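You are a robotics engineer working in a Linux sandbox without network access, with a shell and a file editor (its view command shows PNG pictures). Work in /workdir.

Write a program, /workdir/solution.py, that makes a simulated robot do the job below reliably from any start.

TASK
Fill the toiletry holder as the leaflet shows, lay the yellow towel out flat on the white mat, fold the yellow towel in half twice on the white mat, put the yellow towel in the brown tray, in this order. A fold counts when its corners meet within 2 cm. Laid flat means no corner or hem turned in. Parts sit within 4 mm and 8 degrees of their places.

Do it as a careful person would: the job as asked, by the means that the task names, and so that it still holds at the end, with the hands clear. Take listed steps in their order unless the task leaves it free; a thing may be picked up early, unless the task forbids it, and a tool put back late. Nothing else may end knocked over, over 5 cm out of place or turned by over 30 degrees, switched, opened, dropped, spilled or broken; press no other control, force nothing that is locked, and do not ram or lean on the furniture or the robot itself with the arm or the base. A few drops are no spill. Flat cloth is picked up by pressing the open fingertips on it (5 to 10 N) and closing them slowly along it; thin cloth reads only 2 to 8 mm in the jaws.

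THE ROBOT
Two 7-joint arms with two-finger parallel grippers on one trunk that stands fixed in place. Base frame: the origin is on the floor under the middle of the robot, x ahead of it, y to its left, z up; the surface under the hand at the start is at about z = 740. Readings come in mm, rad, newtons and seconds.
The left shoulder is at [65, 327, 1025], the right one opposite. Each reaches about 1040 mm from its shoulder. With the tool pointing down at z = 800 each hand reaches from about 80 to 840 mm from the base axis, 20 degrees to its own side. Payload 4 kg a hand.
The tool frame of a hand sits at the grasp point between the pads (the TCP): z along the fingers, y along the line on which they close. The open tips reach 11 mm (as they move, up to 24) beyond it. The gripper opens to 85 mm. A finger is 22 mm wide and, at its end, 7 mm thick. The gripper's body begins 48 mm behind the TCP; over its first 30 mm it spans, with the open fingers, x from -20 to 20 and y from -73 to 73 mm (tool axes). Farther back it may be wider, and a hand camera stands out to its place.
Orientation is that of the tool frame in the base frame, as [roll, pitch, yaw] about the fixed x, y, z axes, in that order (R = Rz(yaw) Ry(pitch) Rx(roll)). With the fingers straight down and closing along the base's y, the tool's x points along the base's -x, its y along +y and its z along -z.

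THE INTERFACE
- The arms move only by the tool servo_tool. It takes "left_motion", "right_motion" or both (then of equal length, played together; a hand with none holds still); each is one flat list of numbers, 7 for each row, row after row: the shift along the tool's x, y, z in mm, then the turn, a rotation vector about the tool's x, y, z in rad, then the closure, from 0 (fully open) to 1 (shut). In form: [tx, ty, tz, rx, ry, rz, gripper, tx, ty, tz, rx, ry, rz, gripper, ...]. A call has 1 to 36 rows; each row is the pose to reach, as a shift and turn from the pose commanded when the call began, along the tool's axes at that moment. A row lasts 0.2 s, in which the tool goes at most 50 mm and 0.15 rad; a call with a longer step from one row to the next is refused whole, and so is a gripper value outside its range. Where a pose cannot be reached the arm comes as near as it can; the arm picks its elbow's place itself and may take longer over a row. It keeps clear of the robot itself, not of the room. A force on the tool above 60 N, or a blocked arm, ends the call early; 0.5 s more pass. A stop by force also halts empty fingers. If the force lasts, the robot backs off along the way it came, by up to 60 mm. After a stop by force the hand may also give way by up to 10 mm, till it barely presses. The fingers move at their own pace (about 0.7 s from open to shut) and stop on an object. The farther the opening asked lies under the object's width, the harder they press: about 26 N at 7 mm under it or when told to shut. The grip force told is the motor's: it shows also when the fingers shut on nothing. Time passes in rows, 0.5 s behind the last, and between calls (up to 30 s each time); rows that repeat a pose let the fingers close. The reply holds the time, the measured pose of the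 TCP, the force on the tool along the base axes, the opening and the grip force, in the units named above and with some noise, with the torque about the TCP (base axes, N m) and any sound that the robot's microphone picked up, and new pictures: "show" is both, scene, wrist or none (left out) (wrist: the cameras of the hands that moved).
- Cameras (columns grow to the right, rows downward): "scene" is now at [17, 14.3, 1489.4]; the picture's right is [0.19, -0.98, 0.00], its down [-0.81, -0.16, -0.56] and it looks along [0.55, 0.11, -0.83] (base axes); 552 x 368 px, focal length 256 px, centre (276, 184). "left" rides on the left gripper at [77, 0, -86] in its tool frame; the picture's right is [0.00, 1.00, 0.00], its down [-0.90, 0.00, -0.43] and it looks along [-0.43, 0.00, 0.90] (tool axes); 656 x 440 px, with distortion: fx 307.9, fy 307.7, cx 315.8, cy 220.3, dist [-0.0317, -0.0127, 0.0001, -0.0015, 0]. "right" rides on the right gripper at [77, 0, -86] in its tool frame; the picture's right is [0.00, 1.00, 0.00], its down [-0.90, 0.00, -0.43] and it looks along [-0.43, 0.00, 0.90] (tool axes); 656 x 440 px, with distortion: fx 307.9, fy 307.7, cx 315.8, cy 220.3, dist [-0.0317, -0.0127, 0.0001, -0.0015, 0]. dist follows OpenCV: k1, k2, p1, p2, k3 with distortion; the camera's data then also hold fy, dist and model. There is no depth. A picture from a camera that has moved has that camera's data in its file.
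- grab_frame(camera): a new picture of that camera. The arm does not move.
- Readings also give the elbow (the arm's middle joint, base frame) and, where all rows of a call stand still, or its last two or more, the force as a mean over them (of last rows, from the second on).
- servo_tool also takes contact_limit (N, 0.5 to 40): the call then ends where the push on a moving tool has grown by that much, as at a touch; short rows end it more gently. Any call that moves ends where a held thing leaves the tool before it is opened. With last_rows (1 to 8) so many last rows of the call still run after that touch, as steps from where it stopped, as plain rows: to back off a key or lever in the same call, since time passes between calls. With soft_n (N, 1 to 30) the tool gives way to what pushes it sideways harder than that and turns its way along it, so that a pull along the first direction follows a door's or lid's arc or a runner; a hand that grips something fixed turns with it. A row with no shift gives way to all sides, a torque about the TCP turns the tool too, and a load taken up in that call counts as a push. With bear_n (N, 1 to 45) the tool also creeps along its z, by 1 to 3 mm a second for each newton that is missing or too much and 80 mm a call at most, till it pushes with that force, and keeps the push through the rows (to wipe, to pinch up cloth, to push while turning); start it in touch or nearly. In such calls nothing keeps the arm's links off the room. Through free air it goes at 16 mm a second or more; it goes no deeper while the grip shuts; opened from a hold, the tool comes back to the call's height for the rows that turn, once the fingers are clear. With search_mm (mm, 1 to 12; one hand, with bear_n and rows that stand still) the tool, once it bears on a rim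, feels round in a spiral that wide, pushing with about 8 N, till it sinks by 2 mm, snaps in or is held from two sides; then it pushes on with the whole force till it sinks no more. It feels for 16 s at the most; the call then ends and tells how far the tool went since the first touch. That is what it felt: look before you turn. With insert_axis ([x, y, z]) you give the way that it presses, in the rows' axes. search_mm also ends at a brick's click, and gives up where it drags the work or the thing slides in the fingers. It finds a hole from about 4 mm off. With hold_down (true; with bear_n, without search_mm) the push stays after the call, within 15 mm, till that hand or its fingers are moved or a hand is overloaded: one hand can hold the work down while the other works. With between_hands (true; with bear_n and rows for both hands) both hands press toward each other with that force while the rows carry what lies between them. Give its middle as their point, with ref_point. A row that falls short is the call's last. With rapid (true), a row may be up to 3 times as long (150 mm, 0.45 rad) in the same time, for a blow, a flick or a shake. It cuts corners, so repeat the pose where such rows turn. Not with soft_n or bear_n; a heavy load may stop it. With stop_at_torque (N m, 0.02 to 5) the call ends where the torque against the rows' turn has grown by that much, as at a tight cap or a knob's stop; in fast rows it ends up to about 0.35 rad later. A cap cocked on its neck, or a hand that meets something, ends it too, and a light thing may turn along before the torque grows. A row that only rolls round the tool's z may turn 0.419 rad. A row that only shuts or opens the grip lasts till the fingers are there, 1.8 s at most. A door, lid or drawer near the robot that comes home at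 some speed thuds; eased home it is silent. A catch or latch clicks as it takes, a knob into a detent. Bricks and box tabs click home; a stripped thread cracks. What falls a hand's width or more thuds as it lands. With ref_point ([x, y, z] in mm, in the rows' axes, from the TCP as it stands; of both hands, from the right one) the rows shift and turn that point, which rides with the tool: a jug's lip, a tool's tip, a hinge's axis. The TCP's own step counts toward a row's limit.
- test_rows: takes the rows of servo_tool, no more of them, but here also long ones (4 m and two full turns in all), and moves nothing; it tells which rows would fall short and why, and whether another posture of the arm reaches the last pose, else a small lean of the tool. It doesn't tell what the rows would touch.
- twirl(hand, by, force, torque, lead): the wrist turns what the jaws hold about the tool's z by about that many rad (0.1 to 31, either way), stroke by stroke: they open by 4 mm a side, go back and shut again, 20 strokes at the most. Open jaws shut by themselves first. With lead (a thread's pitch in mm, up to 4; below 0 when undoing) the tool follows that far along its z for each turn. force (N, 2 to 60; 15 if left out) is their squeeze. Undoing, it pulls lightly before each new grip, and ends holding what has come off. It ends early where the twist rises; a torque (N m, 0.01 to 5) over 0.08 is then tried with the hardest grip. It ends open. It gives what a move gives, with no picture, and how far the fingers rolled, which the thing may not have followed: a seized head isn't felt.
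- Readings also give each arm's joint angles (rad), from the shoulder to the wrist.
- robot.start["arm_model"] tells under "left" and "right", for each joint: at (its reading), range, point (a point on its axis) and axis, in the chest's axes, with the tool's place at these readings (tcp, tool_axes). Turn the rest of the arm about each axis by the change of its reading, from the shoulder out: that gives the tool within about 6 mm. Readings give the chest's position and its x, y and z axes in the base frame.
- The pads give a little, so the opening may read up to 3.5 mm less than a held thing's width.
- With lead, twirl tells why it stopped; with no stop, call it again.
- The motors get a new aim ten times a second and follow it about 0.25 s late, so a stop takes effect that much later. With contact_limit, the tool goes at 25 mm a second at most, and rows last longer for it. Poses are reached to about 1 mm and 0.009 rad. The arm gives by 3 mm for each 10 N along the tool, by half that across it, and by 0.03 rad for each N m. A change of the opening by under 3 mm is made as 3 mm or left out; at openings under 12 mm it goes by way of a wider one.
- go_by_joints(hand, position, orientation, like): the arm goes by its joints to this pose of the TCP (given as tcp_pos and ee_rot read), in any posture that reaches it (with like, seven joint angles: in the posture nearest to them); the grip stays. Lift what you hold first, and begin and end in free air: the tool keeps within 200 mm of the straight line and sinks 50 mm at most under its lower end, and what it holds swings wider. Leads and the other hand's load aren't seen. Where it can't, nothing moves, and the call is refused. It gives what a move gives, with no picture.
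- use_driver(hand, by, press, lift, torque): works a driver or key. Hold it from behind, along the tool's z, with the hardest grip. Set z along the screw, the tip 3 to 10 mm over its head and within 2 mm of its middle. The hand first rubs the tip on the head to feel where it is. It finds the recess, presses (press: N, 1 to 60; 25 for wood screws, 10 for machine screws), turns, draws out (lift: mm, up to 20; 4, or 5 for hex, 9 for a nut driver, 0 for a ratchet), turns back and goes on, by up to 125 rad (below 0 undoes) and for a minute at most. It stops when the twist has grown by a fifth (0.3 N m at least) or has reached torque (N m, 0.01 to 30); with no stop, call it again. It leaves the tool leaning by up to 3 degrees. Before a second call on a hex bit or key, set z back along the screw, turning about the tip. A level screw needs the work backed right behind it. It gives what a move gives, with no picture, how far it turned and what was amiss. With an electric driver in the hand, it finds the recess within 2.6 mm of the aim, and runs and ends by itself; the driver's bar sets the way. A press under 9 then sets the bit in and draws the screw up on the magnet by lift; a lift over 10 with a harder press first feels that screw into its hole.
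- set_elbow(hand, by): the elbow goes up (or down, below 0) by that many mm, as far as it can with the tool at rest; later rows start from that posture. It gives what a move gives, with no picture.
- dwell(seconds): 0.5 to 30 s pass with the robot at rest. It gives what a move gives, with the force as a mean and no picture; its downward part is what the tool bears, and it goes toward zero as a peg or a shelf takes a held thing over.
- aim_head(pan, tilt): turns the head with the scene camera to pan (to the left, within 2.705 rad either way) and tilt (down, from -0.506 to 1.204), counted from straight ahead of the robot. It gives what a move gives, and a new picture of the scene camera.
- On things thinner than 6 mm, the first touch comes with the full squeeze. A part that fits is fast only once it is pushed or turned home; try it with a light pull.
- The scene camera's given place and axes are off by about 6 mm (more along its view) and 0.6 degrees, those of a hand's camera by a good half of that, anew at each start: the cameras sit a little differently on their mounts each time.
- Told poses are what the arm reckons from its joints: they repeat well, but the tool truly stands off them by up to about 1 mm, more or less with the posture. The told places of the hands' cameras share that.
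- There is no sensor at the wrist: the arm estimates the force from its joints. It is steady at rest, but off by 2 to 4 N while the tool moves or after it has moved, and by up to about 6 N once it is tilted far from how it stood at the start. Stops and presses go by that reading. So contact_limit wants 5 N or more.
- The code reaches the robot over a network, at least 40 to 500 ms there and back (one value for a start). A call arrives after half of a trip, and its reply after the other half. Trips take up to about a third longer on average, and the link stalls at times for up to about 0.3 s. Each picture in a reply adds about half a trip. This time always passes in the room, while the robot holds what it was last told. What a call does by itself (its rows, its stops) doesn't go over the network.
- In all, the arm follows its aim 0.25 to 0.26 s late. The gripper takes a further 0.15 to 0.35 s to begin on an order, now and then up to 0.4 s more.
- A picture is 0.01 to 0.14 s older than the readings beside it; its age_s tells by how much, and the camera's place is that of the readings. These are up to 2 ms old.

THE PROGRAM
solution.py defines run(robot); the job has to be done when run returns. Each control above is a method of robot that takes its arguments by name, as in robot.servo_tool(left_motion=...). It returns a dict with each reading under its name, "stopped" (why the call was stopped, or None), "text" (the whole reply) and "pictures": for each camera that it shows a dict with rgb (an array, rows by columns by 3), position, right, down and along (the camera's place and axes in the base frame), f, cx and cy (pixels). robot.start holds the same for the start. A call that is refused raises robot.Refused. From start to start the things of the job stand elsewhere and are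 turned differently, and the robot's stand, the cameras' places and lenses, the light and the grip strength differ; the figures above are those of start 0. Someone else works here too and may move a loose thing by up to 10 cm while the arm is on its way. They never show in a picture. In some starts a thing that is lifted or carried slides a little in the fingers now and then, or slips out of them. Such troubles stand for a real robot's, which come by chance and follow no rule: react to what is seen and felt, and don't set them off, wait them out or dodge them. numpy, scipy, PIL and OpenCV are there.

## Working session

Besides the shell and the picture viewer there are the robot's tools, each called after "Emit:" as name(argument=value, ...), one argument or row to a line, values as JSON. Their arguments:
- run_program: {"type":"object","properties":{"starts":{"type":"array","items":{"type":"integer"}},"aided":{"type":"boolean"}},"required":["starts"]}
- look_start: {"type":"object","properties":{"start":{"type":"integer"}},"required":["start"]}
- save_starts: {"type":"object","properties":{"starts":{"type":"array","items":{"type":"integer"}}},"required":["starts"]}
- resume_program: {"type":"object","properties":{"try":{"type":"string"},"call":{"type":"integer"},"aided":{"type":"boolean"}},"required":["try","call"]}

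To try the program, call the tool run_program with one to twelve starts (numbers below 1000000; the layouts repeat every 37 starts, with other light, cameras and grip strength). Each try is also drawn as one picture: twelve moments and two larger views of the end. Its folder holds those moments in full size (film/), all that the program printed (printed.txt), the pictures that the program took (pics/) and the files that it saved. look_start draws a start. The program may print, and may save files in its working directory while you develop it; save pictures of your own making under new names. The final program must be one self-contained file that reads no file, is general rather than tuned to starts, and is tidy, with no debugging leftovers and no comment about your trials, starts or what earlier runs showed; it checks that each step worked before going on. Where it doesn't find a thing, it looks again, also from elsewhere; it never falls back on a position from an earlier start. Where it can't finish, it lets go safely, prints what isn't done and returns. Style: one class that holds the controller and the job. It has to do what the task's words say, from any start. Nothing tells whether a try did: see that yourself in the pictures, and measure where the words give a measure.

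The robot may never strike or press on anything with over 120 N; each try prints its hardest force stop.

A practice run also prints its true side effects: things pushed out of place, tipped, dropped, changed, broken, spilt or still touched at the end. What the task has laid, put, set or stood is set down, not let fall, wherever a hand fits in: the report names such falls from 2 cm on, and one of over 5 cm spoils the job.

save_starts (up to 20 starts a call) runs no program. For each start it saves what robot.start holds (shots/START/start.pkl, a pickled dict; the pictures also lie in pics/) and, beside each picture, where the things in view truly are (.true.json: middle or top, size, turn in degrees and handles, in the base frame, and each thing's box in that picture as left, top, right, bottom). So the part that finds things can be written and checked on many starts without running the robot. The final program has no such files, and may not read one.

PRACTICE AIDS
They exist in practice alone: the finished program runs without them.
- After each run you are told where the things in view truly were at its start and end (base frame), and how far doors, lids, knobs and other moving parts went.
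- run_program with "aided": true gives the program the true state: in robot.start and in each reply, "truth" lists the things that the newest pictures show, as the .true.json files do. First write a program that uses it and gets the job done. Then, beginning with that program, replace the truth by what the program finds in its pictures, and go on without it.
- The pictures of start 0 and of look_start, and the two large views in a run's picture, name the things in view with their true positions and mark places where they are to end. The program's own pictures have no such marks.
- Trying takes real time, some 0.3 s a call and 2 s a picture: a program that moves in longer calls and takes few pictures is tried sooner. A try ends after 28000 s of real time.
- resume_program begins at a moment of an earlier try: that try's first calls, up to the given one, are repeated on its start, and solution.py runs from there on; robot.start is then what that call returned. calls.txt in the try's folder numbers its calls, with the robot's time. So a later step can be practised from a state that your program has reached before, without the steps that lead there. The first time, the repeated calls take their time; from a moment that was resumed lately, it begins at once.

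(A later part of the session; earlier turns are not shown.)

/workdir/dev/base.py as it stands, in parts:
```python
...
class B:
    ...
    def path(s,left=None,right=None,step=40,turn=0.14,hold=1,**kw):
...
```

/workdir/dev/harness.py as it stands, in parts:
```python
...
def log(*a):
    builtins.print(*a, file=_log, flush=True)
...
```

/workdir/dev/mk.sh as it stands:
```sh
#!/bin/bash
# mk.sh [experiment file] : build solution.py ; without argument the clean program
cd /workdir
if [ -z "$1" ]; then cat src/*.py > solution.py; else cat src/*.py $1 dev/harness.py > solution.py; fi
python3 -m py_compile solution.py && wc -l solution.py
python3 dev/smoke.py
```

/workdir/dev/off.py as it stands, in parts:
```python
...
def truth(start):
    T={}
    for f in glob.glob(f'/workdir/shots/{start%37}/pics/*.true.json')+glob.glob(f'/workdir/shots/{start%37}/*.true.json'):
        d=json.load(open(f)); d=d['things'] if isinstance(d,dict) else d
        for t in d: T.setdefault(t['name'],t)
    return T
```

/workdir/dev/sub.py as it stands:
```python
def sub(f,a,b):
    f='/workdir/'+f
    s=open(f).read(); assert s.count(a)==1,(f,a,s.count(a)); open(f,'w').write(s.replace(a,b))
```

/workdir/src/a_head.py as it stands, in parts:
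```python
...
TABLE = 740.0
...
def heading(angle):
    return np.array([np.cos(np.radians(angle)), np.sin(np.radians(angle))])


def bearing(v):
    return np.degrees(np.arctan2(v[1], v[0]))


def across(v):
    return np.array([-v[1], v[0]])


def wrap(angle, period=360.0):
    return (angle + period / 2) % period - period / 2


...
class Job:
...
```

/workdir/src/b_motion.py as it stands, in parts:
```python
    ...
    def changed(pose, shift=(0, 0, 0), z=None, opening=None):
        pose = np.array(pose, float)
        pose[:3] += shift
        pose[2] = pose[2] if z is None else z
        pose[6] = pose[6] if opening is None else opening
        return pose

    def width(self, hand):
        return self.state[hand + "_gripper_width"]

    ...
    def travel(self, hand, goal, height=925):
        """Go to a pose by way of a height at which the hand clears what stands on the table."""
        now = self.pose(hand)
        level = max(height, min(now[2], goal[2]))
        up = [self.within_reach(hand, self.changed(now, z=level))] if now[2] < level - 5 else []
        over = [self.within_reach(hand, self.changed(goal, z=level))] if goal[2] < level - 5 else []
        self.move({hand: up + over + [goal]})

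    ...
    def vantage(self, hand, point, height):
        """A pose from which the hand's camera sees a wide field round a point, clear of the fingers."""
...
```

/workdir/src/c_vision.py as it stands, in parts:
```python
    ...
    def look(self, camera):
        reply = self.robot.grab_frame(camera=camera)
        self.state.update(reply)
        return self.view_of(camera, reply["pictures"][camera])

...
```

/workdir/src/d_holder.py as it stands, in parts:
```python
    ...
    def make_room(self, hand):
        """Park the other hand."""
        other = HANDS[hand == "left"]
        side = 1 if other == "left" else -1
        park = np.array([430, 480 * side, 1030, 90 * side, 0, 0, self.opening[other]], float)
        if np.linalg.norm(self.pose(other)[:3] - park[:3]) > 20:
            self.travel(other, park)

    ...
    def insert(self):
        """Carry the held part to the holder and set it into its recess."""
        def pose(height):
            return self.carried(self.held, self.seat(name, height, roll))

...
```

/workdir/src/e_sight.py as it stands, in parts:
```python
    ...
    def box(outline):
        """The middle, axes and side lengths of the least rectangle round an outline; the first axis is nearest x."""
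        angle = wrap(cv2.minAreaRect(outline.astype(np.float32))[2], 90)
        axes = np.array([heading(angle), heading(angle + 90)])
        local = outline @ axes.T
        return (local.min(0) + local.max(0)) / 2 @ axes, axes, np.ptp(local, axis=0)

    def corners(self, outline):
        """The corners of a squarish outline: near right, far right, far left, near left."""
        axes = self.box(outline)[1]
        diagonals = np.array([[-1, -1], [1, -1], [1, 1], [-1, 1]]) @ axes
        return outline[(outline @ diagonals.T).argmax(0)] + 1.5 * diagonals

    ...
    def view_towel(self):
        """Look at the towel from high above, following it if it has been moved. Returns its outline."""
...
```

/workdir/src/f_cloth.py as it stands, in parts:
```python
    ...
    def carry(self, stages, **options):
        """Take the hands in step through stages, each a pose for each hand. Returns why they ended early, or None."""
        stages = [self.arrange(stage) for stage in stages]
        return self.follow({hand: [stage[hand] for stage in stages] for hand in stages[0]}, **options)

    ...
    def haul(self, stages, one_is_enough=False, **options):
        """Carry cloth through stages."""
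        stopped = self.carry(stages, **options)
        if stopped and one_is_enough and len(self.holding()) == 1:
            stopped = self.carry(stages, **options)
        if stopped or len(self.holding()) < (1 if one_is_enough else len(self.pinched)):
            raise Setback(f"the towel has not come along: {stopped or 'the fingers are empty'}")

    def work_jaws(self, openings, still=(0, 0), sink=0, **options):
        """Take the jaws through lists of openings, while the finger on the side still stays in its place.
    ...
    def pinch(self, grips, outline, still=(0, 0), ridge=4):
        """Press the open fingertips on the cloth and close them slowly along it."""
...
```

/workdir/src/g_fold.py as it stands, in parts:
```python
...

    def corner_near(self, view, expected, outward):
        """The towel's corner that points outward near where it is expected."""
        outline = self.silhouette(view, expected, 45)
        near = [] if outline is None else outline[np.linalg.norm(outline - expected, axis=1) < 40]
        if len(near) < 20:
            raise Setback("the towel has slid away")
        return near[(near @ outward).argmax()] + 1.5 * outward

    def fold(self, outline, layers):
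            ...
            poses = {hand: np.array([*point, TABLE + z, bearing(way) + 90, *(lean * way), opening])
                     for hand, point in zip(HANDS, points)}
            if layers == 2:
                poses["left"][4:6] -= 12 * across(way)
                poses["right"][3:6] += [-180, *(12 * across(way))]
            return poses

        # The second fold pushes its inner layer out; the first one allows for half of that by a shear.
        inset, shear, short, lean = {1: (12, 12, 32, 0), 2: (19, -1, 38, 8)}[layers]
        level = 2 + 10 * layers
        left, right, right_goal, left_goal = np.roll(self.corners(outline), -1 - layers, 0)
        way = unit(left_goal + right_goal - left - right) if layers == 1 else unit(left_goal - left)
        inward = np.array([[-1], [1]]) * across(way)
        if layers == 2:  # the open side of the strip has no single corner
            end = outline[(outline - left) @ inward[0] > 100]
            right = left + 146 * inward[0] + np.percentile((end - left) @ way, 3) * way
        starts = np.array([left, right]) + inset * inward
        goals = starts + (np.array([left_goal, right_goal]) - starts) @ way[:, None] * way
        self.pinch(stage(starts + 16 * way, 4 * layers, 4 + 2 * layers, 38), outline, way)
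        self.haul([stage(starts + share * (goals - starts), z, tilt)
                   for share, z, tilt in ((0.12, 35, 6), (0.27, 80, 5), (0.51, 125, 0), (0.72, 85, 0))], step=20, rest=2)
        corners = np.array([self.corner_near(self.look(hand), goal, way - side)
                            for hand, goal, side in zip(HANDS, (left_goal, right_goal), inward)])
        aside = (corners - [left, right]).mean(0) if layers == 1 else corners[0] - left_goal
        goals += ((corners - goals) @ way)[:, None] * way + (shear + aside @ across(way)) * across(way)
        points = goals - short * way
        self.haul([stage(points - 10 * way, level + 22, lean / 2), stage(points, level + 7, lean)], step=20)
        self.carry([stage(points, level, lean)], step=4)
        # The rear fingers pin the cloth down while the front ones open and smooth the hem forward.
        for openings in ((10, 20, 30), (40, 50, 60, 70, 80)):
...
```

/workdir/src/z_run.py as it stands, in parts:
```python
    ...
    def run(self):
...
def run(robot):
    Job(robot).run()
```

```bash
cd /workdir && python3 - <<'EOF'
import sys; sys.path.insert(0,'dev')
from sub import sub
sub('src/g_fold.py','''    def corner_near(self, view, expected, outward):
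        """The towel's corner that points outward near where it is expected."""
''','''    def corner_near(self, view, expected, ahead, side):
        """The towel's corner near where it is expected, as far ahead as any layer reaches there."""
''')
sub('src/g_fold.py','''        return near[(near @ outward).argmax()] + 1.5 * outward
''','''        corner = near[(near @ (ahead + side)).argmax()] + 1.5 * (ahead + side)
        return corner + max(((near - corner) @ ahead).max() - 2, 0) * ahead
''')
sub('src/g_fold.py','goal, way - side)','goal, way, -side)')
sub('src/g_fold.py','''inset, shear, short, lean = {1: (12, 12, 32, 0), 2: (19, -1, 38, 8)}[layers]''','''inset, bite, shear, short, lean = {1: (12, 38, 12, 32, 0), 2: (19, 44, -1, 42, 8)}[layers]''')
sub('src/g_fold.py','''stage(starts + 16 * way, 4 * layers, 4 + 2 * layers, 38)''','''stage(starts + (bite / 2 - 3) * way, 4 * layers, 5 + layers, bite)''')
EOF
cat > dev/x_k.py <<'EOF'
TRACE=['find','fit','take','insert','best_grip','is_seated','track_holder','set_down','can_carry']
class Over(Exception): pass
def TT(j): return np.array(j.robot.truth['yellow towel']['own_corners'])
def rel(j,o,tag):
    m,ax,sd=j.box(o); T=TT(j)[ORDER]; D=np.linalg.norm(T[:,None,:2]-T[:,:2],axis=2).max()
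    log('  REL',tag,'box',sd.round().tolist(),((T[1:,:2]-T[0,:2])@ax.T).round().astype(int).tolist(),(T[:,2]-740).astype(int).tolist(),'max %.0f'%D)
    c=j.corners(o)[1]; j.make_room('right'); j.travel('right',j.vantage('right',c,930),830); j.look('right')
    log('  CLOSE',j.robot.n,c.round(1).tolist(),ax[0].round(3).tolist(),TT(j).tolist())
PATHS={1:((-48,92,42),(-46,70,42),(-6,48,42),(36,45,42),(28,32,25),(24,19,0)),
       2:((-48,92,42),(-46,70,42),(-6,54,42),(22,52,42),(8,32,30),(2,22,5),(24,21,0),(24,19,0))}
def transfer(j,outline,target,k,path):
    def stage(s, z, lean, opening=0.0):
        point = middle + s * way - 18 * across(way)
        return {"right": np.array([*point, TABLE + z, bearing(way) - 90, *(lean * way), opening])}
    def say(tag):
        T=TT(j)[ORDER]; p=j.pose('right')
        log('  TRC',tag,'w%.0f z%.0f'%(j.width('right'),p[2]-740),p[4:6].round(),'F%.0f'%j.state['right_ft_force'][2],np.c_[(T[:,:2]-p[:2])@np.array([way,across(way)]).T,T[:,2]-740].round().astype(int).tolist())
    middle, (way, _), (length,_) = j.box(outline)
    j.make_room("right")
    j.pinch(stage(length/2-60, 14, 0, 68), outline, way, 16); say('pinch')
    if target:
        j.haul([stage(42, 125, 0)], step=20)
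        if target=='tray': middle, way = j.seen["tray"]["place"][:2], heading(wrap(bearing(j.seen["tray"]["turn"][:, 0]), 90))
        else: middle, way = j.seen['mat']['place'][:2]+[20,-70], heading(0)
        j.haul([stage(0, 125, 15)], step=18); say('hang')
        j.haul([stage(s+15*(k-0.8),z-3*(target=='mat'),l) for s,z,l in PATHS[path]], step=14); say('land')
    else:
        p=j.pose('right'); j.haul([{'right':j.changed(p,[*(-20*way),4])}],step=8); say('land')
    j.work_jaws({"right": [16, *np.linspace(16, 78, 13), 78, 78]}, k * way, sink=8); say('open')
    j.carry([{'right':j.changed(j.pose('right'),z=900)}],step=20); j.towel=middle
def experiment(j,o):
    global ORDER
    ORDER=np.argsort(TT(j)[:,2]); rel(j,o,'before'); i=int(abs(j.robot.start['right_tcp_pos']).sum()*10)
    j.lies_as_seen=lambda *a: True
    try:
        for n,target in enumerate(('tray','mat','tray',None)):
            k=(0.8,0,-0.8)[(i+n)%3] if target else -1; path=1+(i//3+n)%2
            transfer(j,o,target,k,path); o=j.view_towel(); rel(j,o,'n%d %s k%.1f p%d'%(n,target,k,path))
    except Setback as e: log('  SAY',e)
    raise Over
def main(j):
    cn=Job.corner_near
    def cn2(j,v,*a):
        r=cn(j,v,*a); log('  CORNER',v['camera'],r.round(1).tolist()); return r
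    Job.corner_near=cn2; Job.put_in_tray=experiment
    try: j.run()
    except Over: pass
EOF
cat dev/smoke.py | head -30; dev/mk.sh dev/x_k.py
```

```text
# runs solution.py against a stub that stops at the first call; also lists undefined names
import runpy,pickle,os,ast,builtins,sys
src=open('/workdir/solution.py').read(); tree=ast.parse(src)
defined=set(dir(builtins))|{'STATE'}
for n in ast.walk(tree):
    if isinstance(n,ast.Name) and not isinstance(n.ctx,ast.Load): defined.add(n.id)
    elif isinstance(n,(ast.FunctionDef,ast.ClassDef)): defined.add(n.name)
    elif isinstance(n,ast.arg): defined.add(n.arg)
    elif isinstance(n,ast.alias): defined.add((n.asname or n.name).split('.')[0])
    elif isinstance(n,ast.ExceptHandler) and n.name: defined.add(n.name)
bad={n.id for n in ast.walk(tree) if isinstance(n,ast.Name) and n.id not in defined}
attrs={n.attr for n in ast.walk(tree) if isinstance(n,ast.Attribute) and not isinstance(n.ctx,ast.Load)}
bad|={n.attr for n in ast.walk(tree) if isinstance(n,ast.Attribute) and isinstance(n.value,ast.Name) and n.value.id in('self','j') and n.attr not in defined|attrs|{'__dict__'}}
if bad: print('UNDEFINED',bad)
os.makedirs('/tmp/smoke',exist_ok=True); os.chdir('/tmp/smoke')
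class Stop(BaseException): pass
class R:
    start=pickle.load(open('/workdir/shots/0/start.pkl','rb'))
    class Refused(Exception): pass
    def __getattr__(s,n): raise Stop(n)
try: runpy.run_path('/workdir/solution.py')['run'](R())
except Stop as e: print('smoke ok:',e)
1522 solution.py
smoke ok: servo_tool
```

Emit:
run_program(
  starts=[38,39,42,43,44,47,48,49,50,51,52,54],
  aided=true,
)

```text
start 38: the program ran to its end; ended at 392 s after 206 calls; force stops 0; side effects: none; picture: runs/078_start38/film.png
truly, at the start (base frame, mm): toiletry holder middle [518.0, 423.0, 754.0], turned -90.0 degrees; orange hair wash bottle middle [627.0, 405.0, 783.0], turned 125.0 degrees; green hair balm bottle middle [794.0, 452.0, 783.0], turned -11.0 degrees; blue shower gel bottle middle [730.0, 315.0, 783.0], turned -57.0 degrees; purple hand cream bottle middle [641.0, 342.0, 783.0], turned -34.0 degrees; red bath foam bottle middle [729.0, 477.0, 783.0], turned 102.0 degrees; pink soap bar middle [794.0, 344.0, 762.0], turned -143.0 degrees; yellow towel middle [531.0, -301.0, 752.0], its own corners [[444.0, -203.0, 743.0], [535.0, -474.0, 745.0], [610.0, -386.0, 743.0], [531.0, -134.0, 761.0]], 46% lying open; white mat top [630.0, 100.0, 742.0], turned -90.0 degrees; brown tray top [768.0, -243.0, 745.0], turned -92.0 degrees
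truly, at the end (base frame, mm): toiletry holder middle [518.0, 423.0, 754.0], turned -90.0 degrees; orange hair wash bottle middle [546.0, 477.0, 791.0], turned 134.0 degrees; green hair balm bottle middle [546.0, 423.0, 791.0], turned -20.0 degrees; blue shower gel bottle middle [546.0, 370.0, 791.0], turned -47.0 degrees; purple hand cream bottle middle [490.0, 477.0, 791.0], turned -43.0 degrees; red bath foam bottle middle [489.0, 423.0, 791.0], turned 93.0 degrees; pink soap bar middle [491.0, 370.0, 770.0], turned -90.0 degrees; yellow towel middle [686.0, 19.0, 755.0], its own corners [[753.0, -49.0, 745.0], [756.0, -44.0, 750.0], [765.0, -47.0, 755.0], [749.0, -49.0, 771.0]], 28% lying open; white mat top [630.0, 100.0, 742.0], turned -90.0 degrees; brown tray top [768.0, -243.0, 745.0], turned -92.0 degrees
                                      ~~~^^^^^^^^^^^^^^^^^^^^^^^^^^^^^^^^
TypeError: bad operand type for abs(): 'list'

start 39: the program ran to its end; ended at 382 s after 191 calls; force stops 0; side effects: none; picture: runs/078_start39/film.png
truly, at the start (base frame, mm): toiletry holder middle [404.0, 402.0, 754.0], turned -101.0 degrees; orange hair wash bottle middle [669.0, 343.0, 783.0], turned 16.0 degrees; green hair balm bottle middle [597.0, 391.0, 783.0], turned 157.0 degrees; blue shower gel bottle middle [451.0, 589.0, 783.0], turned 10.0 degrees; purple hand cream bottle middle [576.0, 561.0, 783.0], turned -25.0 degrees; red bath foam bottle middle [680.0, 470.0, 783.0], turned -89.0 degrees; pink soap bar middle [505.0, 535.0, 762.0], turned 165.0 degrees; yellow towel middle [424.0, -325.0, 752.0], its own corners [[338.0, -226.0, 743.0], [426.0, -498.0, 745.0], [502.0, -411.0, 743.0], [425.0, -158.0, 761.0]], 46%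 lying open; white mat top [530.0, 100.0, 742.0], turned -90.0 degrees; brown tray top [691.0, -243.0, 745.0], turned -59.0 degrees; toiletry leaflet middle [881.0, 290.0, 873.0], turned -104.0 degrees; brown tray middle [691.0, -243.0, 752.0], turned -59.0 degrees
truly, at the end (base frame, mm): toiletry holder middle [404.0, 402.0, 754.0], turned -101.0 degrees; orange hair wash bottle middle [442.0, 449.0, 791.0], turned 15.0 degrees; green hair balm bottle middle [432.0, 397.0, 791.0], turned 158.0 degrees; blue shower gel bottle middle [421.0, 343.0, 791.0], turned 11.0 degrees; purple hand cream bottle middle [387.0, 459.0, 791.0], turned -28.0 degrees; red bath foam bottle middle [376.0, 407.0, 791.0], turned -90.0 degrees; pink soap bar middle [367.0, 355.0, 770.0], turned 79.0 degrees; yellow towel middle [611.0, 46.0, 754.0], its own corners [[662.0, -31.0, 765.0], [669.0, -26.0, 745.0], [680.0, -27.0, 751.0], [676.0, -29.0, 757.0]], 27% lying open; white mat top [530.0, 100.0, 742.0], turned -90.0 degrees; brown tray top [691.0, -243.0, 745.0], turned -59.0 degrees
                                      ~~~^^^^^^^^^^^^^^^^^^^^^^^^^^^^^^^^
TypeError: bad operand type for abs(): 'list'

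start 42: the program ran to its end; ended at 477 s after 263 calls; force stops 0; side effects: none; picture: runs/078_start42/film.png
truly, at the start (base frame, mm): toiletry holder middle [431.0, 295.0, 754.0], turned -93.0 degrees; orange hair wash bottle middle [496.0, 467.0, 783.0], turned -150.0 degrees; green hair balm bottle middle [662.0, 368.0, 783.0], turned -120.0 degrees; blue shower gel bottle middle [536.0, 191.0, 783.0], turned -69.0 degrees; purple hand cream bottle middle [672.0, 475.0, 783.0], turned 10.0 degrees; red bath foam bottle middle [634.0, 217.0, 783.0], turned 110.0 degrees; pink soap bar middle [575.0, 483.0, 762.0], turned -93.0 degrees; yellow towel middle [431.0, -392.0, 752.0], its own corners [[345.0, -293.0, 743.0], [434.0, -565.0, 745.0], [510.0, -478.0, 743.0], [432.0, -225.0, 761.0]], 46% lying open; white mat top [530.0, 0.0, 742.0], turned -90.0 degrees; brown tray top [704.0, -338.0, 745.0], turned -79.0 degrees
truly, at the end (base frame, mm): toiletry holder middle [429.0, 295.0, 754.0], turned -94.0 degrees; orange hair wash bottle middle [460.0, 348.0, 791.0], turned 88.0 degrees; green hair balm bottle middle [457.0, 293.0, 791.0], turned -116.0 degrees; blue shower gel bottle middle [453.0, 240.0, 791.0], turned -75.0 degrees; purple hand cream bottle middle [405.0, 351.0, 791.0], turned 14.0 degrees; red bath foam bottle middle [401.0, 297.0, 791.0], turned 115.0 degrees; pink soap bar middle [398.0, 244.0, 770.0], turned -94.0 degrees; yellow towel middle [617.0, -61.0, 755.0], its own corners [[688.0, -120.0, 770.0], [679.0, -128.0, 745.0], [690.0, -128.0, 750.0], [694.0, -123.0, 755.0]], 27% lying open; white mat top [530.0, 0.0, 742.0], turned -90.0 degrees; brown tray top [704.0, -338.0, 745.0], turned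 -79.0 degrees; brown tray middle [704.0, -338.0, 752.0], turned -79.0 degrees
                                      ~~~^^^^^^^^^^^^^^^^^^^^^^^^^^^^^^^^
TypeError: bad operand type for abs(): 'list'

start 43: the program ran to its end; ended at 433 s after 202 calls; force stops 0; side effects: none; picture: runs/078_start43/film.png
truly, at the start (base frame, mm): toiletry holder middle [611.0, 237.0, 756.0], turned 3.0 degrees; orange hair wash bottle middle [699.0, 360.0, 783.0], turned 160.0 degrees; green hair balm bottle middle [746.0, 241.0, 783.0], turned -79.0 degrees; blue shower gel bottle middle [489.0, 368.0, 783.0], turned 160.0 degrees; purple hand cream bottle middle [780.0, 343.0, 783.0], turned 81.0 degrees; red bath foam bottle middle [651.0, 437.0, 783.0], turned -149.0 degrees; pink soap bar middle [581.0, 429.0, 762.0], turned -167.0 degrees; yellow towel middle [532.0, -364.0, 752.0], its own corners [[448.0, -263.0, 743.0], [530.0, -537.0, 745.0], [608.0, -452.0, 743.0], [537.0, -197.0, 761.0]], 46% lying open; white mat top [630.0, 50.0, 742.0], turned -90.0 degrees; brown tray top [826.0, -282.0, 745.0], turned -105.0 degrees; brown tray middle [826.0, -282.0, 752.0], turned -105.0 degrees
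truly, at the end (base frame, mm): toiletry holder middle [610.0, 279.0, 755.0], turned 3.0 degrees; orange hair wash bottle middle [555.0, 305.0, 792.0], turned 164.0 degrees; green hair balm bottle middle [609.0, 308.0, 792.0], turned -76.0 degrees; blue shower gel bottle middle [663.0, 311.0, 791.0], turned 162.0 degrees; purple hand cream bottle middle [557.0, 249.0, 793.0], turned 84.0 degrees; red bath foam bottle middle [612.0, 252.0, 793.0], turned -145.0 degrees; pink soap bar middle [666.0, 254.0, 772.0], turned -177.0 degrees; yellow towel middle [714.0, -40.0, 755.0], its own corners [[785.0, -112.0, 766.0], [773.0, -107.0, 745.0], [784.0, -107.0, 750.0], [792.0, -103.0, 755.0]], 26% lying open; white mat top [630.0, 50.0, 742.0], turned -90.0 degrees; brown tray top [826.0, -282.0, 745.0], turned -105.0 degrees
                                      ~~~^^^^^^^^^^^^^^^^^^^^^^^^^^^^^^^^
TypeError: bad operand type for abs(): 'list'

start 44: the program ran to its end; ended at 489 s after 236 calls; force stops 0; side effects: none; picture: runs/078_start44/film.png
truly, at the start (base frame, mm): toiletry holder middle [576.0, 314.0, 755.0], turned 84.0 degrees; orange hair wash bottle middle [709.0, 294.0, 783.0], turned 155.0 degrees; green hair balm bottle middle [581.0, 469.0, 783.0], turned 73.0 degrees; blue shower gel bottle middle [675.0, 455.0, 783.0], turned -119.0 degrees; purple hand cream bottle middle [775.0, 455.0, 783.0], turned 103.0 degrees; red bath foam bottle middle [731.0, 391.0, 783.0], turned -118.0 degrees; pink soap bar middle [513.0, 462.0, 762.0], turned 2.0 degrees; yellow towel middle [524.0, -350.0, 752.0], its own corners [[441.0, -249.0, 743.0], [521.0, -523.0, 745.0], [600.0, -439.0, 743.0], [530.0, -183.0, 761.0]],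 46% lying open; white mat top [630.0, 50.0, 742.0], turned -90.0 degrees; brown tray top [830.0, -277.0, 745.0], turned -71.0 degrees
truly, at the end (base frame, mm): toiletry holder middle [577.0, 343.0, 754.0], turned 84.0 degrees; orange hair wash bottle middle [544.0, 292.0, 791.0], turned 159.0 degrees; green hair balm bottle middle [549.0, 346.0, 791.0], turned 81.0 degrees; blue shower gel bottle middle [555.0, 399.0, 791.0], turned -115.0 degrees; purple hand cream bottle middle [599.0, 286.0, 791.0], turned 108.0 degrees; red bath foam bottle middle [604.0, 339.0, 791.0], turned -114.0 degrees; pink soap bar middle [611.0, 393.0, 770.0], turned 84.0 degrees; yellow towel middle [683.0, -28.0, 754.0], its own corners [[754.0, -90.0, 745.0], [756.0, -88.0, 751.0], [765.0, -92.0, 756.0], [748.0, -92.0, 773.0]], 28% lying open; white mat top [630.0, 50.0, 742.0], turned -90.0 degrees; brown tray top [830.0, -277.0, 745.0], turned -71.0 degrees
                                      ~~~^^^^^^^^^^^^^^^^^^^^^^^^^^^^^^^^
TypeError: bad operand type for abs(): 'list'

start 47: the program ran to its end; ended at 499 s after 219 calls; force stops 0; side effects: none; picture: runs/078_start47/film.png
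truly, at the start (base frame, mm): toiletry holder middle [517.0, 342.0, 756.0], turned -84.0 degrees; orange hair wash bottle middle [669.0, 465.0, 783.0], turned 67.0 degrees; green hair balm bottle middle [456.0, 495.0, 783.0], turned 157.0 degrees; blue shower gel bottle middle [400.0, 411.0, 783.0], turned 111.0 degrees; purple hand cream bottle middle [680.0, 375.0, 783.0], turned -26.0 degrees; red bath foam bottle middle [575.0, 493.0, 783.0], turned -80.0 degrees; pink soap bar middle [592.0, 570.0, 762.0], turned 114.0 degrees; yellow towel middle [427.0, -203.0, 752.0], its own corners [[346.0, -100.0, 743.0], [421.0, -376.0, 745.0], [501.0, -293.0, 743.0], [436.0, -36.0, 761.0]], 46% lying open; white mat top [530.0, 150.0, 742.0], turned -90.0 degrees; brown tray top [661.0, -197.0, 745.0], turned -79.0 degrees; toiletry leaflet middle [904.0, 279.0, 873.0], turned -92.0 degrees; brown tray middle [661.0, -197.0, 752.0], turned -79.0 degrees
truly, at the end (base frame, mm): toiletry holder middle [516.0, 384.0, 755.0], turned -84.0 degrees; orange hair wash bottle middle [537.0, 441.0, 791.0], turned 64.0 degrees; green hair balm bottle middle [543.0, 387.0, 792.0], turned 153.0 degrees; blue shower gel bottle middle [549.0, 333.0, 793.0], turned 107.0 degrees; purple hand cream bottle middle [482.0, 434.0, 792.0], turned -32.0 degrees; red bath foam bottle middle [487.0, 381.0, 792.0], turned -82.0 degrees; pink soap bar middle [493.0, 327.0, 772.0], turned 96.0 degrees; yellow towel middle [626.0, 48.0, 755.0], its own corners [[697.0, -34.0, 749.0], [683.0, -22.0, 772.0], [678.0, -26.0, 745.0], [685.0, -23.0, 749.0]], 28% lying open; white mat top [530.0, 150.0, 742.0], turned -90.0 degrees; brown tray top [661.0, -197.0, 745.0], turned -79.0 degrees
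                                      ~~~^^^^^^^^^^^^^^^^^^^^^^^^^^^^^^^^
TypeError: bad operand type for abs(): 'list'

start 48: the program ran to its end; ended at 438 s after 212 calls; force stops 0; side effects: none; picture: runs/078_start48/film.png
truly, at the start (base frame, mm): toiletry holder middle [413.0, 466.0, 754.0], turned -84.0 degrees; orange hair wash bottle middle [724.0, 381.0, 783.0], turned -82.0 degrees; green hair balm bottle middle [590.0, 643.0, 783.0], turned -76.0 degrees; blue shower gel bottle middle [515.0, 349.0, 783.0], turned -158.0 degrees; purple hand cream bottle middle [536.0, 453.0, 783.0], turned 40.0 degrees; red bath foam bottle middle [670.0, 368.0, 783.0], turned 108.0 degrees; pink soap bar middle [636.0, 436.0, 762.0], turned -120.0 degrees; yellow towel middle [447.0, -202.0, 752.0], its own corners [[368.0, -98.0, 743.0], [438.0, -375.0, 745.0], [519.0, -293.0, 743.0], [459.0, -35.0, 761.0]], 46% lying open; white mat top [530.0, 150.0, 742.0], turned -90.0 degrees; brown tray top [724.0, -168.0, 745.0], turned -91.0 degrees
truly, at the end (base frame, mm): toiletry holder middle [413.0, 466.0, 754.0], turned -84.0 degrees; orange hair wash bottle middle [434.0, 523.0, 791.0], turned -86.0 degrees; green hair balm bottle middle [440.0, 469.0, 791.0], turned -82.0 degrees; blue shower gel bottle middle [447.0, 416.0, 791.0], turned -161.0 degrees; purple hand cream bottle middle [380.0, 517.0, 791.0], turned 37.0 degrees; red bath foam bottle middle [386.0, 464.0, 791.0], turned 102.0 degrees; pink soap bar middle [392.0, 409.0, 770.0], turned -84.0 degrees; yellow towel middle [609.0, 73.0, 755.0], its own corners [[691.0, 1.0, 755.0], [672.0, 8.0, 771.0], [667.0, 6.0, 745.0], [675.0, 7.0, 750.0]], 28% lying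 open; white mat top [530.0, 150.0, 742.0], turned -90.0 degrees; brown tray top [724.0, -168.0, 745.0], turned -91.0 degrees
                                      ~~~^^^^^^^^^^^^^^^^^^^^^^^^^^^^^^^^
TypeError: bad operand type for abs(): 'list'

start 49: the program ran to its end; ended at 428 s after 197 calls; force stops 0; side effects: none; picture: runs/078_start49/film.png
truly, at the start (base frame, mm): toiletry holder middle [447.0, 357.0, 756.0], turned -111.0 degrees; orange hair wash bottle middle [579.0, 377.0, 783.0], turned -167.0 degrees; green hair balm bottle middle [730.0, 449.0, 783.0], turned 66.0 degrees; blue shower gel bottle middle [386.0, 587.0, 783.0], turned 97.0 degrees; purple hand cream bottle middle [498.0, 539.0, 783.0], turned 116.0 degrees; red bath foam bottle middle [703.0, 374.0, 783.0], turned 99.0 degrees; pink soap bar middle [675.0, 463.0, 762.0], turned 102.0 degrees; yellow towel middle [437.0, -248.0, 752.0], its own corners [[361.0, -142.0, 743.0], [423.0, -421.0, 745.0], [507.0, -341.0, 743.0], [454.0, -82.0, 761.0]], 45% lying open; white mat top [530.0, 150.0, 742.0], turned -90.0 degrees; brown tray top [686.0, -182.0, 745.0], turned -100.0 degrees; brown tray middle [686.0, -182.0, 752.0], turned -100.0 degrees
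truly, at the end (base frame, mm): toiletry holder middle [449.0, 397.0, 755.0], turned -114.0 degrees; orange hair wash bottle middle [496.0, 434.0, 792.0], turned -163.0 degrees; green hair balm bottle middle [474.0, 386.0, 792.0], turned 71.0 degrees; blue shower gel bottle middle [452.0, 337.0, 793.0], turned 102.0 degrees; purple hand cream bottle middle [446.0, 458.0, 791.0], turned 118.0 degrees; red bath foam bottle middle [424.0, 409.0, 792.0], turned 105.0 degrees; pink soap bar middle [401.0, 360.0, 772.0], turned 66.0 degrees; yellow towel middle [608.0, 69.0, 755.0], its own corners [[673.0, 0.0, 769.0], [663.0, -5.0, 745.0], [675.0, -4.0, 750.0], [677.0, -4.0, 756.0]], 26% lying open; white mat top [530.0, 150.0, 742.0], turned -90.0 degrees; brown tray top [686.0, -182.0, 745.0], turned -100.0 degrees
                                      ~~~^^^^^^^^^^^^^^^^^^^^^^^^^^^^^^^^
TypeError: bad operand type for abs(): 'list'

start 50: the program ran to its end; ended at 385 s after 194 calls; force stops 0; side effects: none; picture: runs/078_start50/film.png
truly, at the start (base frame, mm): toiletry holder middle [513.0, 407.0, 754.0], turned -98.0 degrees; orange hair wash bottle middle [641.0, 356.0, 783.0], turned 107.0 degrees; green hair balm bottle middle [819.0, 445.0, 783.0], turned -117.0 degrees; blue shower gel bottle middle [527.0, 554.0, 783.0], turned 61.0 degrees; purple hand cream bottle middle [691.0, 610.0, 783.0], turned 122.0 degrees; red bath foam bottle middle [675.0, 451.0, 783.0], turned 0.0 degrees; pink soap bar middle [750.0, 410.0, 762.0], turned -107.0 degrees; yellow towel middle [466.0, -288.0, 752.0], its own corners [[386.0, -184.0, 743.0], [458.0, -461.0, 745.0], [539.0, -379.0, 743.0], [477.0, -121.0, 761.0]], 45% lying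 open; white mat top [580.0, 100.0, 742.0], turned -90.0 degrees; brown tray top [737.0, -224.0, 745.0], turned -90.0 degrees; brown tray middle [737.0, -224.0, 752.0], turned -90.0 degrees
truly, at the end (base frame, mm): toiletry holder middle [513.0, 406.0, 754.0], turned -98.0 degrees; orange hair wash bottle middle [548.0, 455.0, 791.0], turned 108.0 degrees; green hair balm bottle middle [540.0, 402.0, 791.0], turned -114.0 degrees; blue shower gel bottle middle [532.0, 348.0, 791.0], turned 60.0 degrees; purple hand cream bottle middle [492.0, 463.0, 791.0], turned 132.0 degrees; red bath foam bottle middle [484.0, 410.0, 791.0], turned 1.0 degrees; pink soap bar middle [477.0, 356.0, 770.0], turned -98.0 degrees; yellow towel middle [660.0, 29.0, 755.0], its own corners [[714.0, -42.0, 765.0], [720.0, -41.0, 745.0], [730.0, -41.0, 751.0], [724.0, -44.0, 762.0]], 27% lying open; white mat top [580.0, 100.0, 742.0], turned -90.0 degrees; brown tray top [737.0, -224.0, 745.0], turned -90.0 degrees
                                      ~~~^^^^^^^^^^^^^^^^^^^^^^^^^^^^^^^^
TypeError: bad operand type for abs(): 'list'

start 51: the program ran to its end; ended at 505 s after 209 calls; force stops 0; side effects: none; picture: runs/078_start51/film.png
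truly, at the start (base frame, mm): toiletry holder middle [523.0, 421.0, 754.0], turned -83.0 degrees; orange hair wash bottle middle [664.0, 458.0, 783.0], turned 113.0 degrees; green hair balm bottle middle [774.0, 403.0, 783.0], turned -7.0 degrees; blue shower gel bottle middle [744.0, 457.0, 783.0], turned -14.0 degrees; purple hand cream bottle middle [793.0, 348.0, 783.0], turned -65.0 degrees; red bath foam bottle middle [495.0, 559.0, 783.0], turned -20.0 degrees; pink soap bar middle [720.0, 566.0, 762.0], turned -152.0 degrees; yellow towel middle [531.0, -249.0, 752.0], its own corners [[454.0, -143.0, 743.0], [518.0, -422.0, 745.0], [601.0, -342.0, 743.0], [547.0, -83.0, 761.0]], 46% lying open; white mat top [630.0, 100.0, 742.0], turned -90.0 degrees; brown tray top [749.0, -209.0, 745.0], turned -86.0 degrees; brown tray middle [749.0, -209.0, 752.0], turned -86.0 degrees
truly, at the end (base frame, mm): toiletry holder middle [523.0, 421.0, 754.0], turned -83.0 degrees; orange hair wash bottle middle [545.0, 478.0, 791.0], turned 116.0 degrees; green hair balm bottle middle [551.0, 424.0, 791.0], turned -10.0 degrees; blue shower gel bottle middle [557.0, 371.0, 791.0], turned -19.0 degrees; purple hand cream bottle middle [488.0, 471.0, 791.0], turned -68.0 degrees; red bath foam bottle middle [496.0, 418.0, 791.0], turned -24.0 degrees; pink soap bar middle [502.0, 364.0, 770.0], turned -83.0 degrees; yellow towel middle [710.0, 8.0, 755.0], its own corners [[781.0, -69.0, 754.0], [768.0, -62.0, 772.0], [764.0, -64.0, 745.0], [773.0, -61.0, 750.0]], 28% lying open; white mat top [630.0, 100.0, 742.0], turned -90.0 degrees; brown tray top [749.0, -209.0, 745.0], turned -86.0 degrees
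                                      ~~~^^^^^^^^^^^^^^^^^^^^^^^^^^^^^^^^
TypeError: bad operand type for abs(): 'list'

start 52: the program ran to its end; ended at 490 s after 226 calls; force stops 0; side effects: none; picture: runs/078_start52/film.png
truly, at the start (base frame, mm): toiletry holder middle [428.0, 429.0, 754.0], turned -90.0 degrees; orange hair wash bottle middle [636.0, 419.0, 783.0], turned -100.0 degrees; green hair balm bottle middle [627.0, 528.0, 783.0], turned 58.0 degrees; blue shower gel bottle middle [472.0, 594.0, 783.0], turned -173.0 degrees; purple hand cream bottle middle [545.0, 438.0, 783.0], turned 58.0 degrees; red bath foam bottle middle [519.0, 645.0, 783.0], turned 0.0 degrees; pink soap bar middle [753.0, 546.0, 762.0], turned 63.0 degrees; yellow towel middle [434.0, -248.0, 752.0], its own corners [[364.0, -138.0, 743.0], [410.0, -420.0, 745.0], [498.0, -346.0, 743.0], [460.0, -83.0, 761.0]], 46% lying open; white mat top [530.0, 150.0, 742.0], turned -90.0 degrees; brown tray top [671.0, -190.0, 745.0], turned -94.0 degrees; brown tray middle [671.0, -190.0, 752.0], turned -94.0 degrees
truly, at the end (base frame, mm): toiletry holder middle [428.0, 429.0, 754.0], turned -90.0 degrees; orange hair wash bottle middle [455.0, 483.0, 791.0], turned -110.0 degrees; green hair balm bottle middle [456.0, 428.0, 791.0], turned 71.0 degrees; blue shower gel bottle middle [457.0, 375.0, 791.0], turned 178.0 degrees; purple hand cream bottle middle [400.0, 482.0, 791.0], turned 48.0 degrees; red bath foam bottle middle [400.0, 429.0, 791.0], turned 9.0 degrees; pink soap bar middle [400.0, 374.0, 770.0], turned 91.0 degrees; yellow towel middle [607.0, 60.0, 755.0], its own corners [[679.0, -16.0, 754.0], [665.0, -5.0, 772.0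], [661.0, -14.0, 745.0], [669.0, -11.0, 751.0]], 27% lying open; white mat top [530.0, 150.0, 742.0], turned -90.0 degrees; brown tray top [671.0, -190.0, 745.0], turned -94.0 degrees
                                      ~~~^^^^^^^^^^^^^^^^^^^^^^^^^^^^^^^^
TypeError: bad operand type for abs(): 'list'

start 54: the program ran to its end; ended at 431 s after 205 calls; force stops 0; side effects: none; picture: runs/078_start54/film.png
truly, at the start (base frame, mm): toiletry holder middle [408.0, 340.0, 754.0], turned 101.0 degrees; orange hair wash bottle middle [768.0, 417.0, 783.0], turned 165.0 degrees; green hair balm bottle middle [563.0, 334.0, 783.0], turned -52.0 degrees; blue shower gel bottle middle [710.0, 455.0, 783.0], turned -148.0 degrees; purple hand cream bottle middle [595.0, 426.0, 783.0], turned -89.0 degrees; red bath foam bottle middle [646.0, 314.0, 783.0], turned 71.0 degrees; pink soap bar middle [529.0, 453.0, 762.0], turned -173.0 degrees; yellow towel middle [440.0, -339.0, 752.0], its own corners [[367.0, -231.0, 743.0], [421.0, -511.0, 745.0], [507.0, -435.0, 743.0], [462.0, -173.0, 761.0]], 46% lying open; white mat top [530.0, 50.0, 742.0], turned -90.0 degrees; brown tray top [721.0, -252.0, 745.0], turned -80.0 degrees; brown tray middle [721.0, -252.0, 752.0], turned -80.0 degrees; toiletry leaflet middle [856.0, 130.0, 873.0], turned -85.0 degrees
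truly, at the end (base frame, mm): toiletry holder middle [408.0, 340.0, 754.0], turned 101.0 degrees; orange hair wash bottle middle [390.0, 281.0, 791.0], turned -154.0 degrees; green hair balm bottle middle [382.0, 334.0, 791.0], turned -49.0 degrees; blue shower gel bottle middle [371.0, 387.0, 791.0], turned 154.0 degrees; purple hand cream bottle middle [446.0, 291.0, 791.0], turned -90.0 degrees; red bath foam bottle middle [435.0, 345.0, 791.0], turned 72.0 degrees; pink soap bar middle [439.0, 401.0, 778.0], turned -79.0 degrees; yellow towel middle [611.0, -41.0, 755.0], its own corners [[680.0, -122.0, 755.0], [652.0, -108.0, 765.0], [668.0, -116.0, 745.0], [675.0, -115.0, 750.0]], 27% lying open; white mat top [530.0, 50.0, 742.0], turned -90.0 degrees; brown tray top [721.0, -252.0, 745.0], turned -80.0 degrees
                                      ~~~^^^^^^^^^^^^^^^^^^^^^^^^^^^^^^^^
TypeError: bad operand type for abs(): 'list'
```

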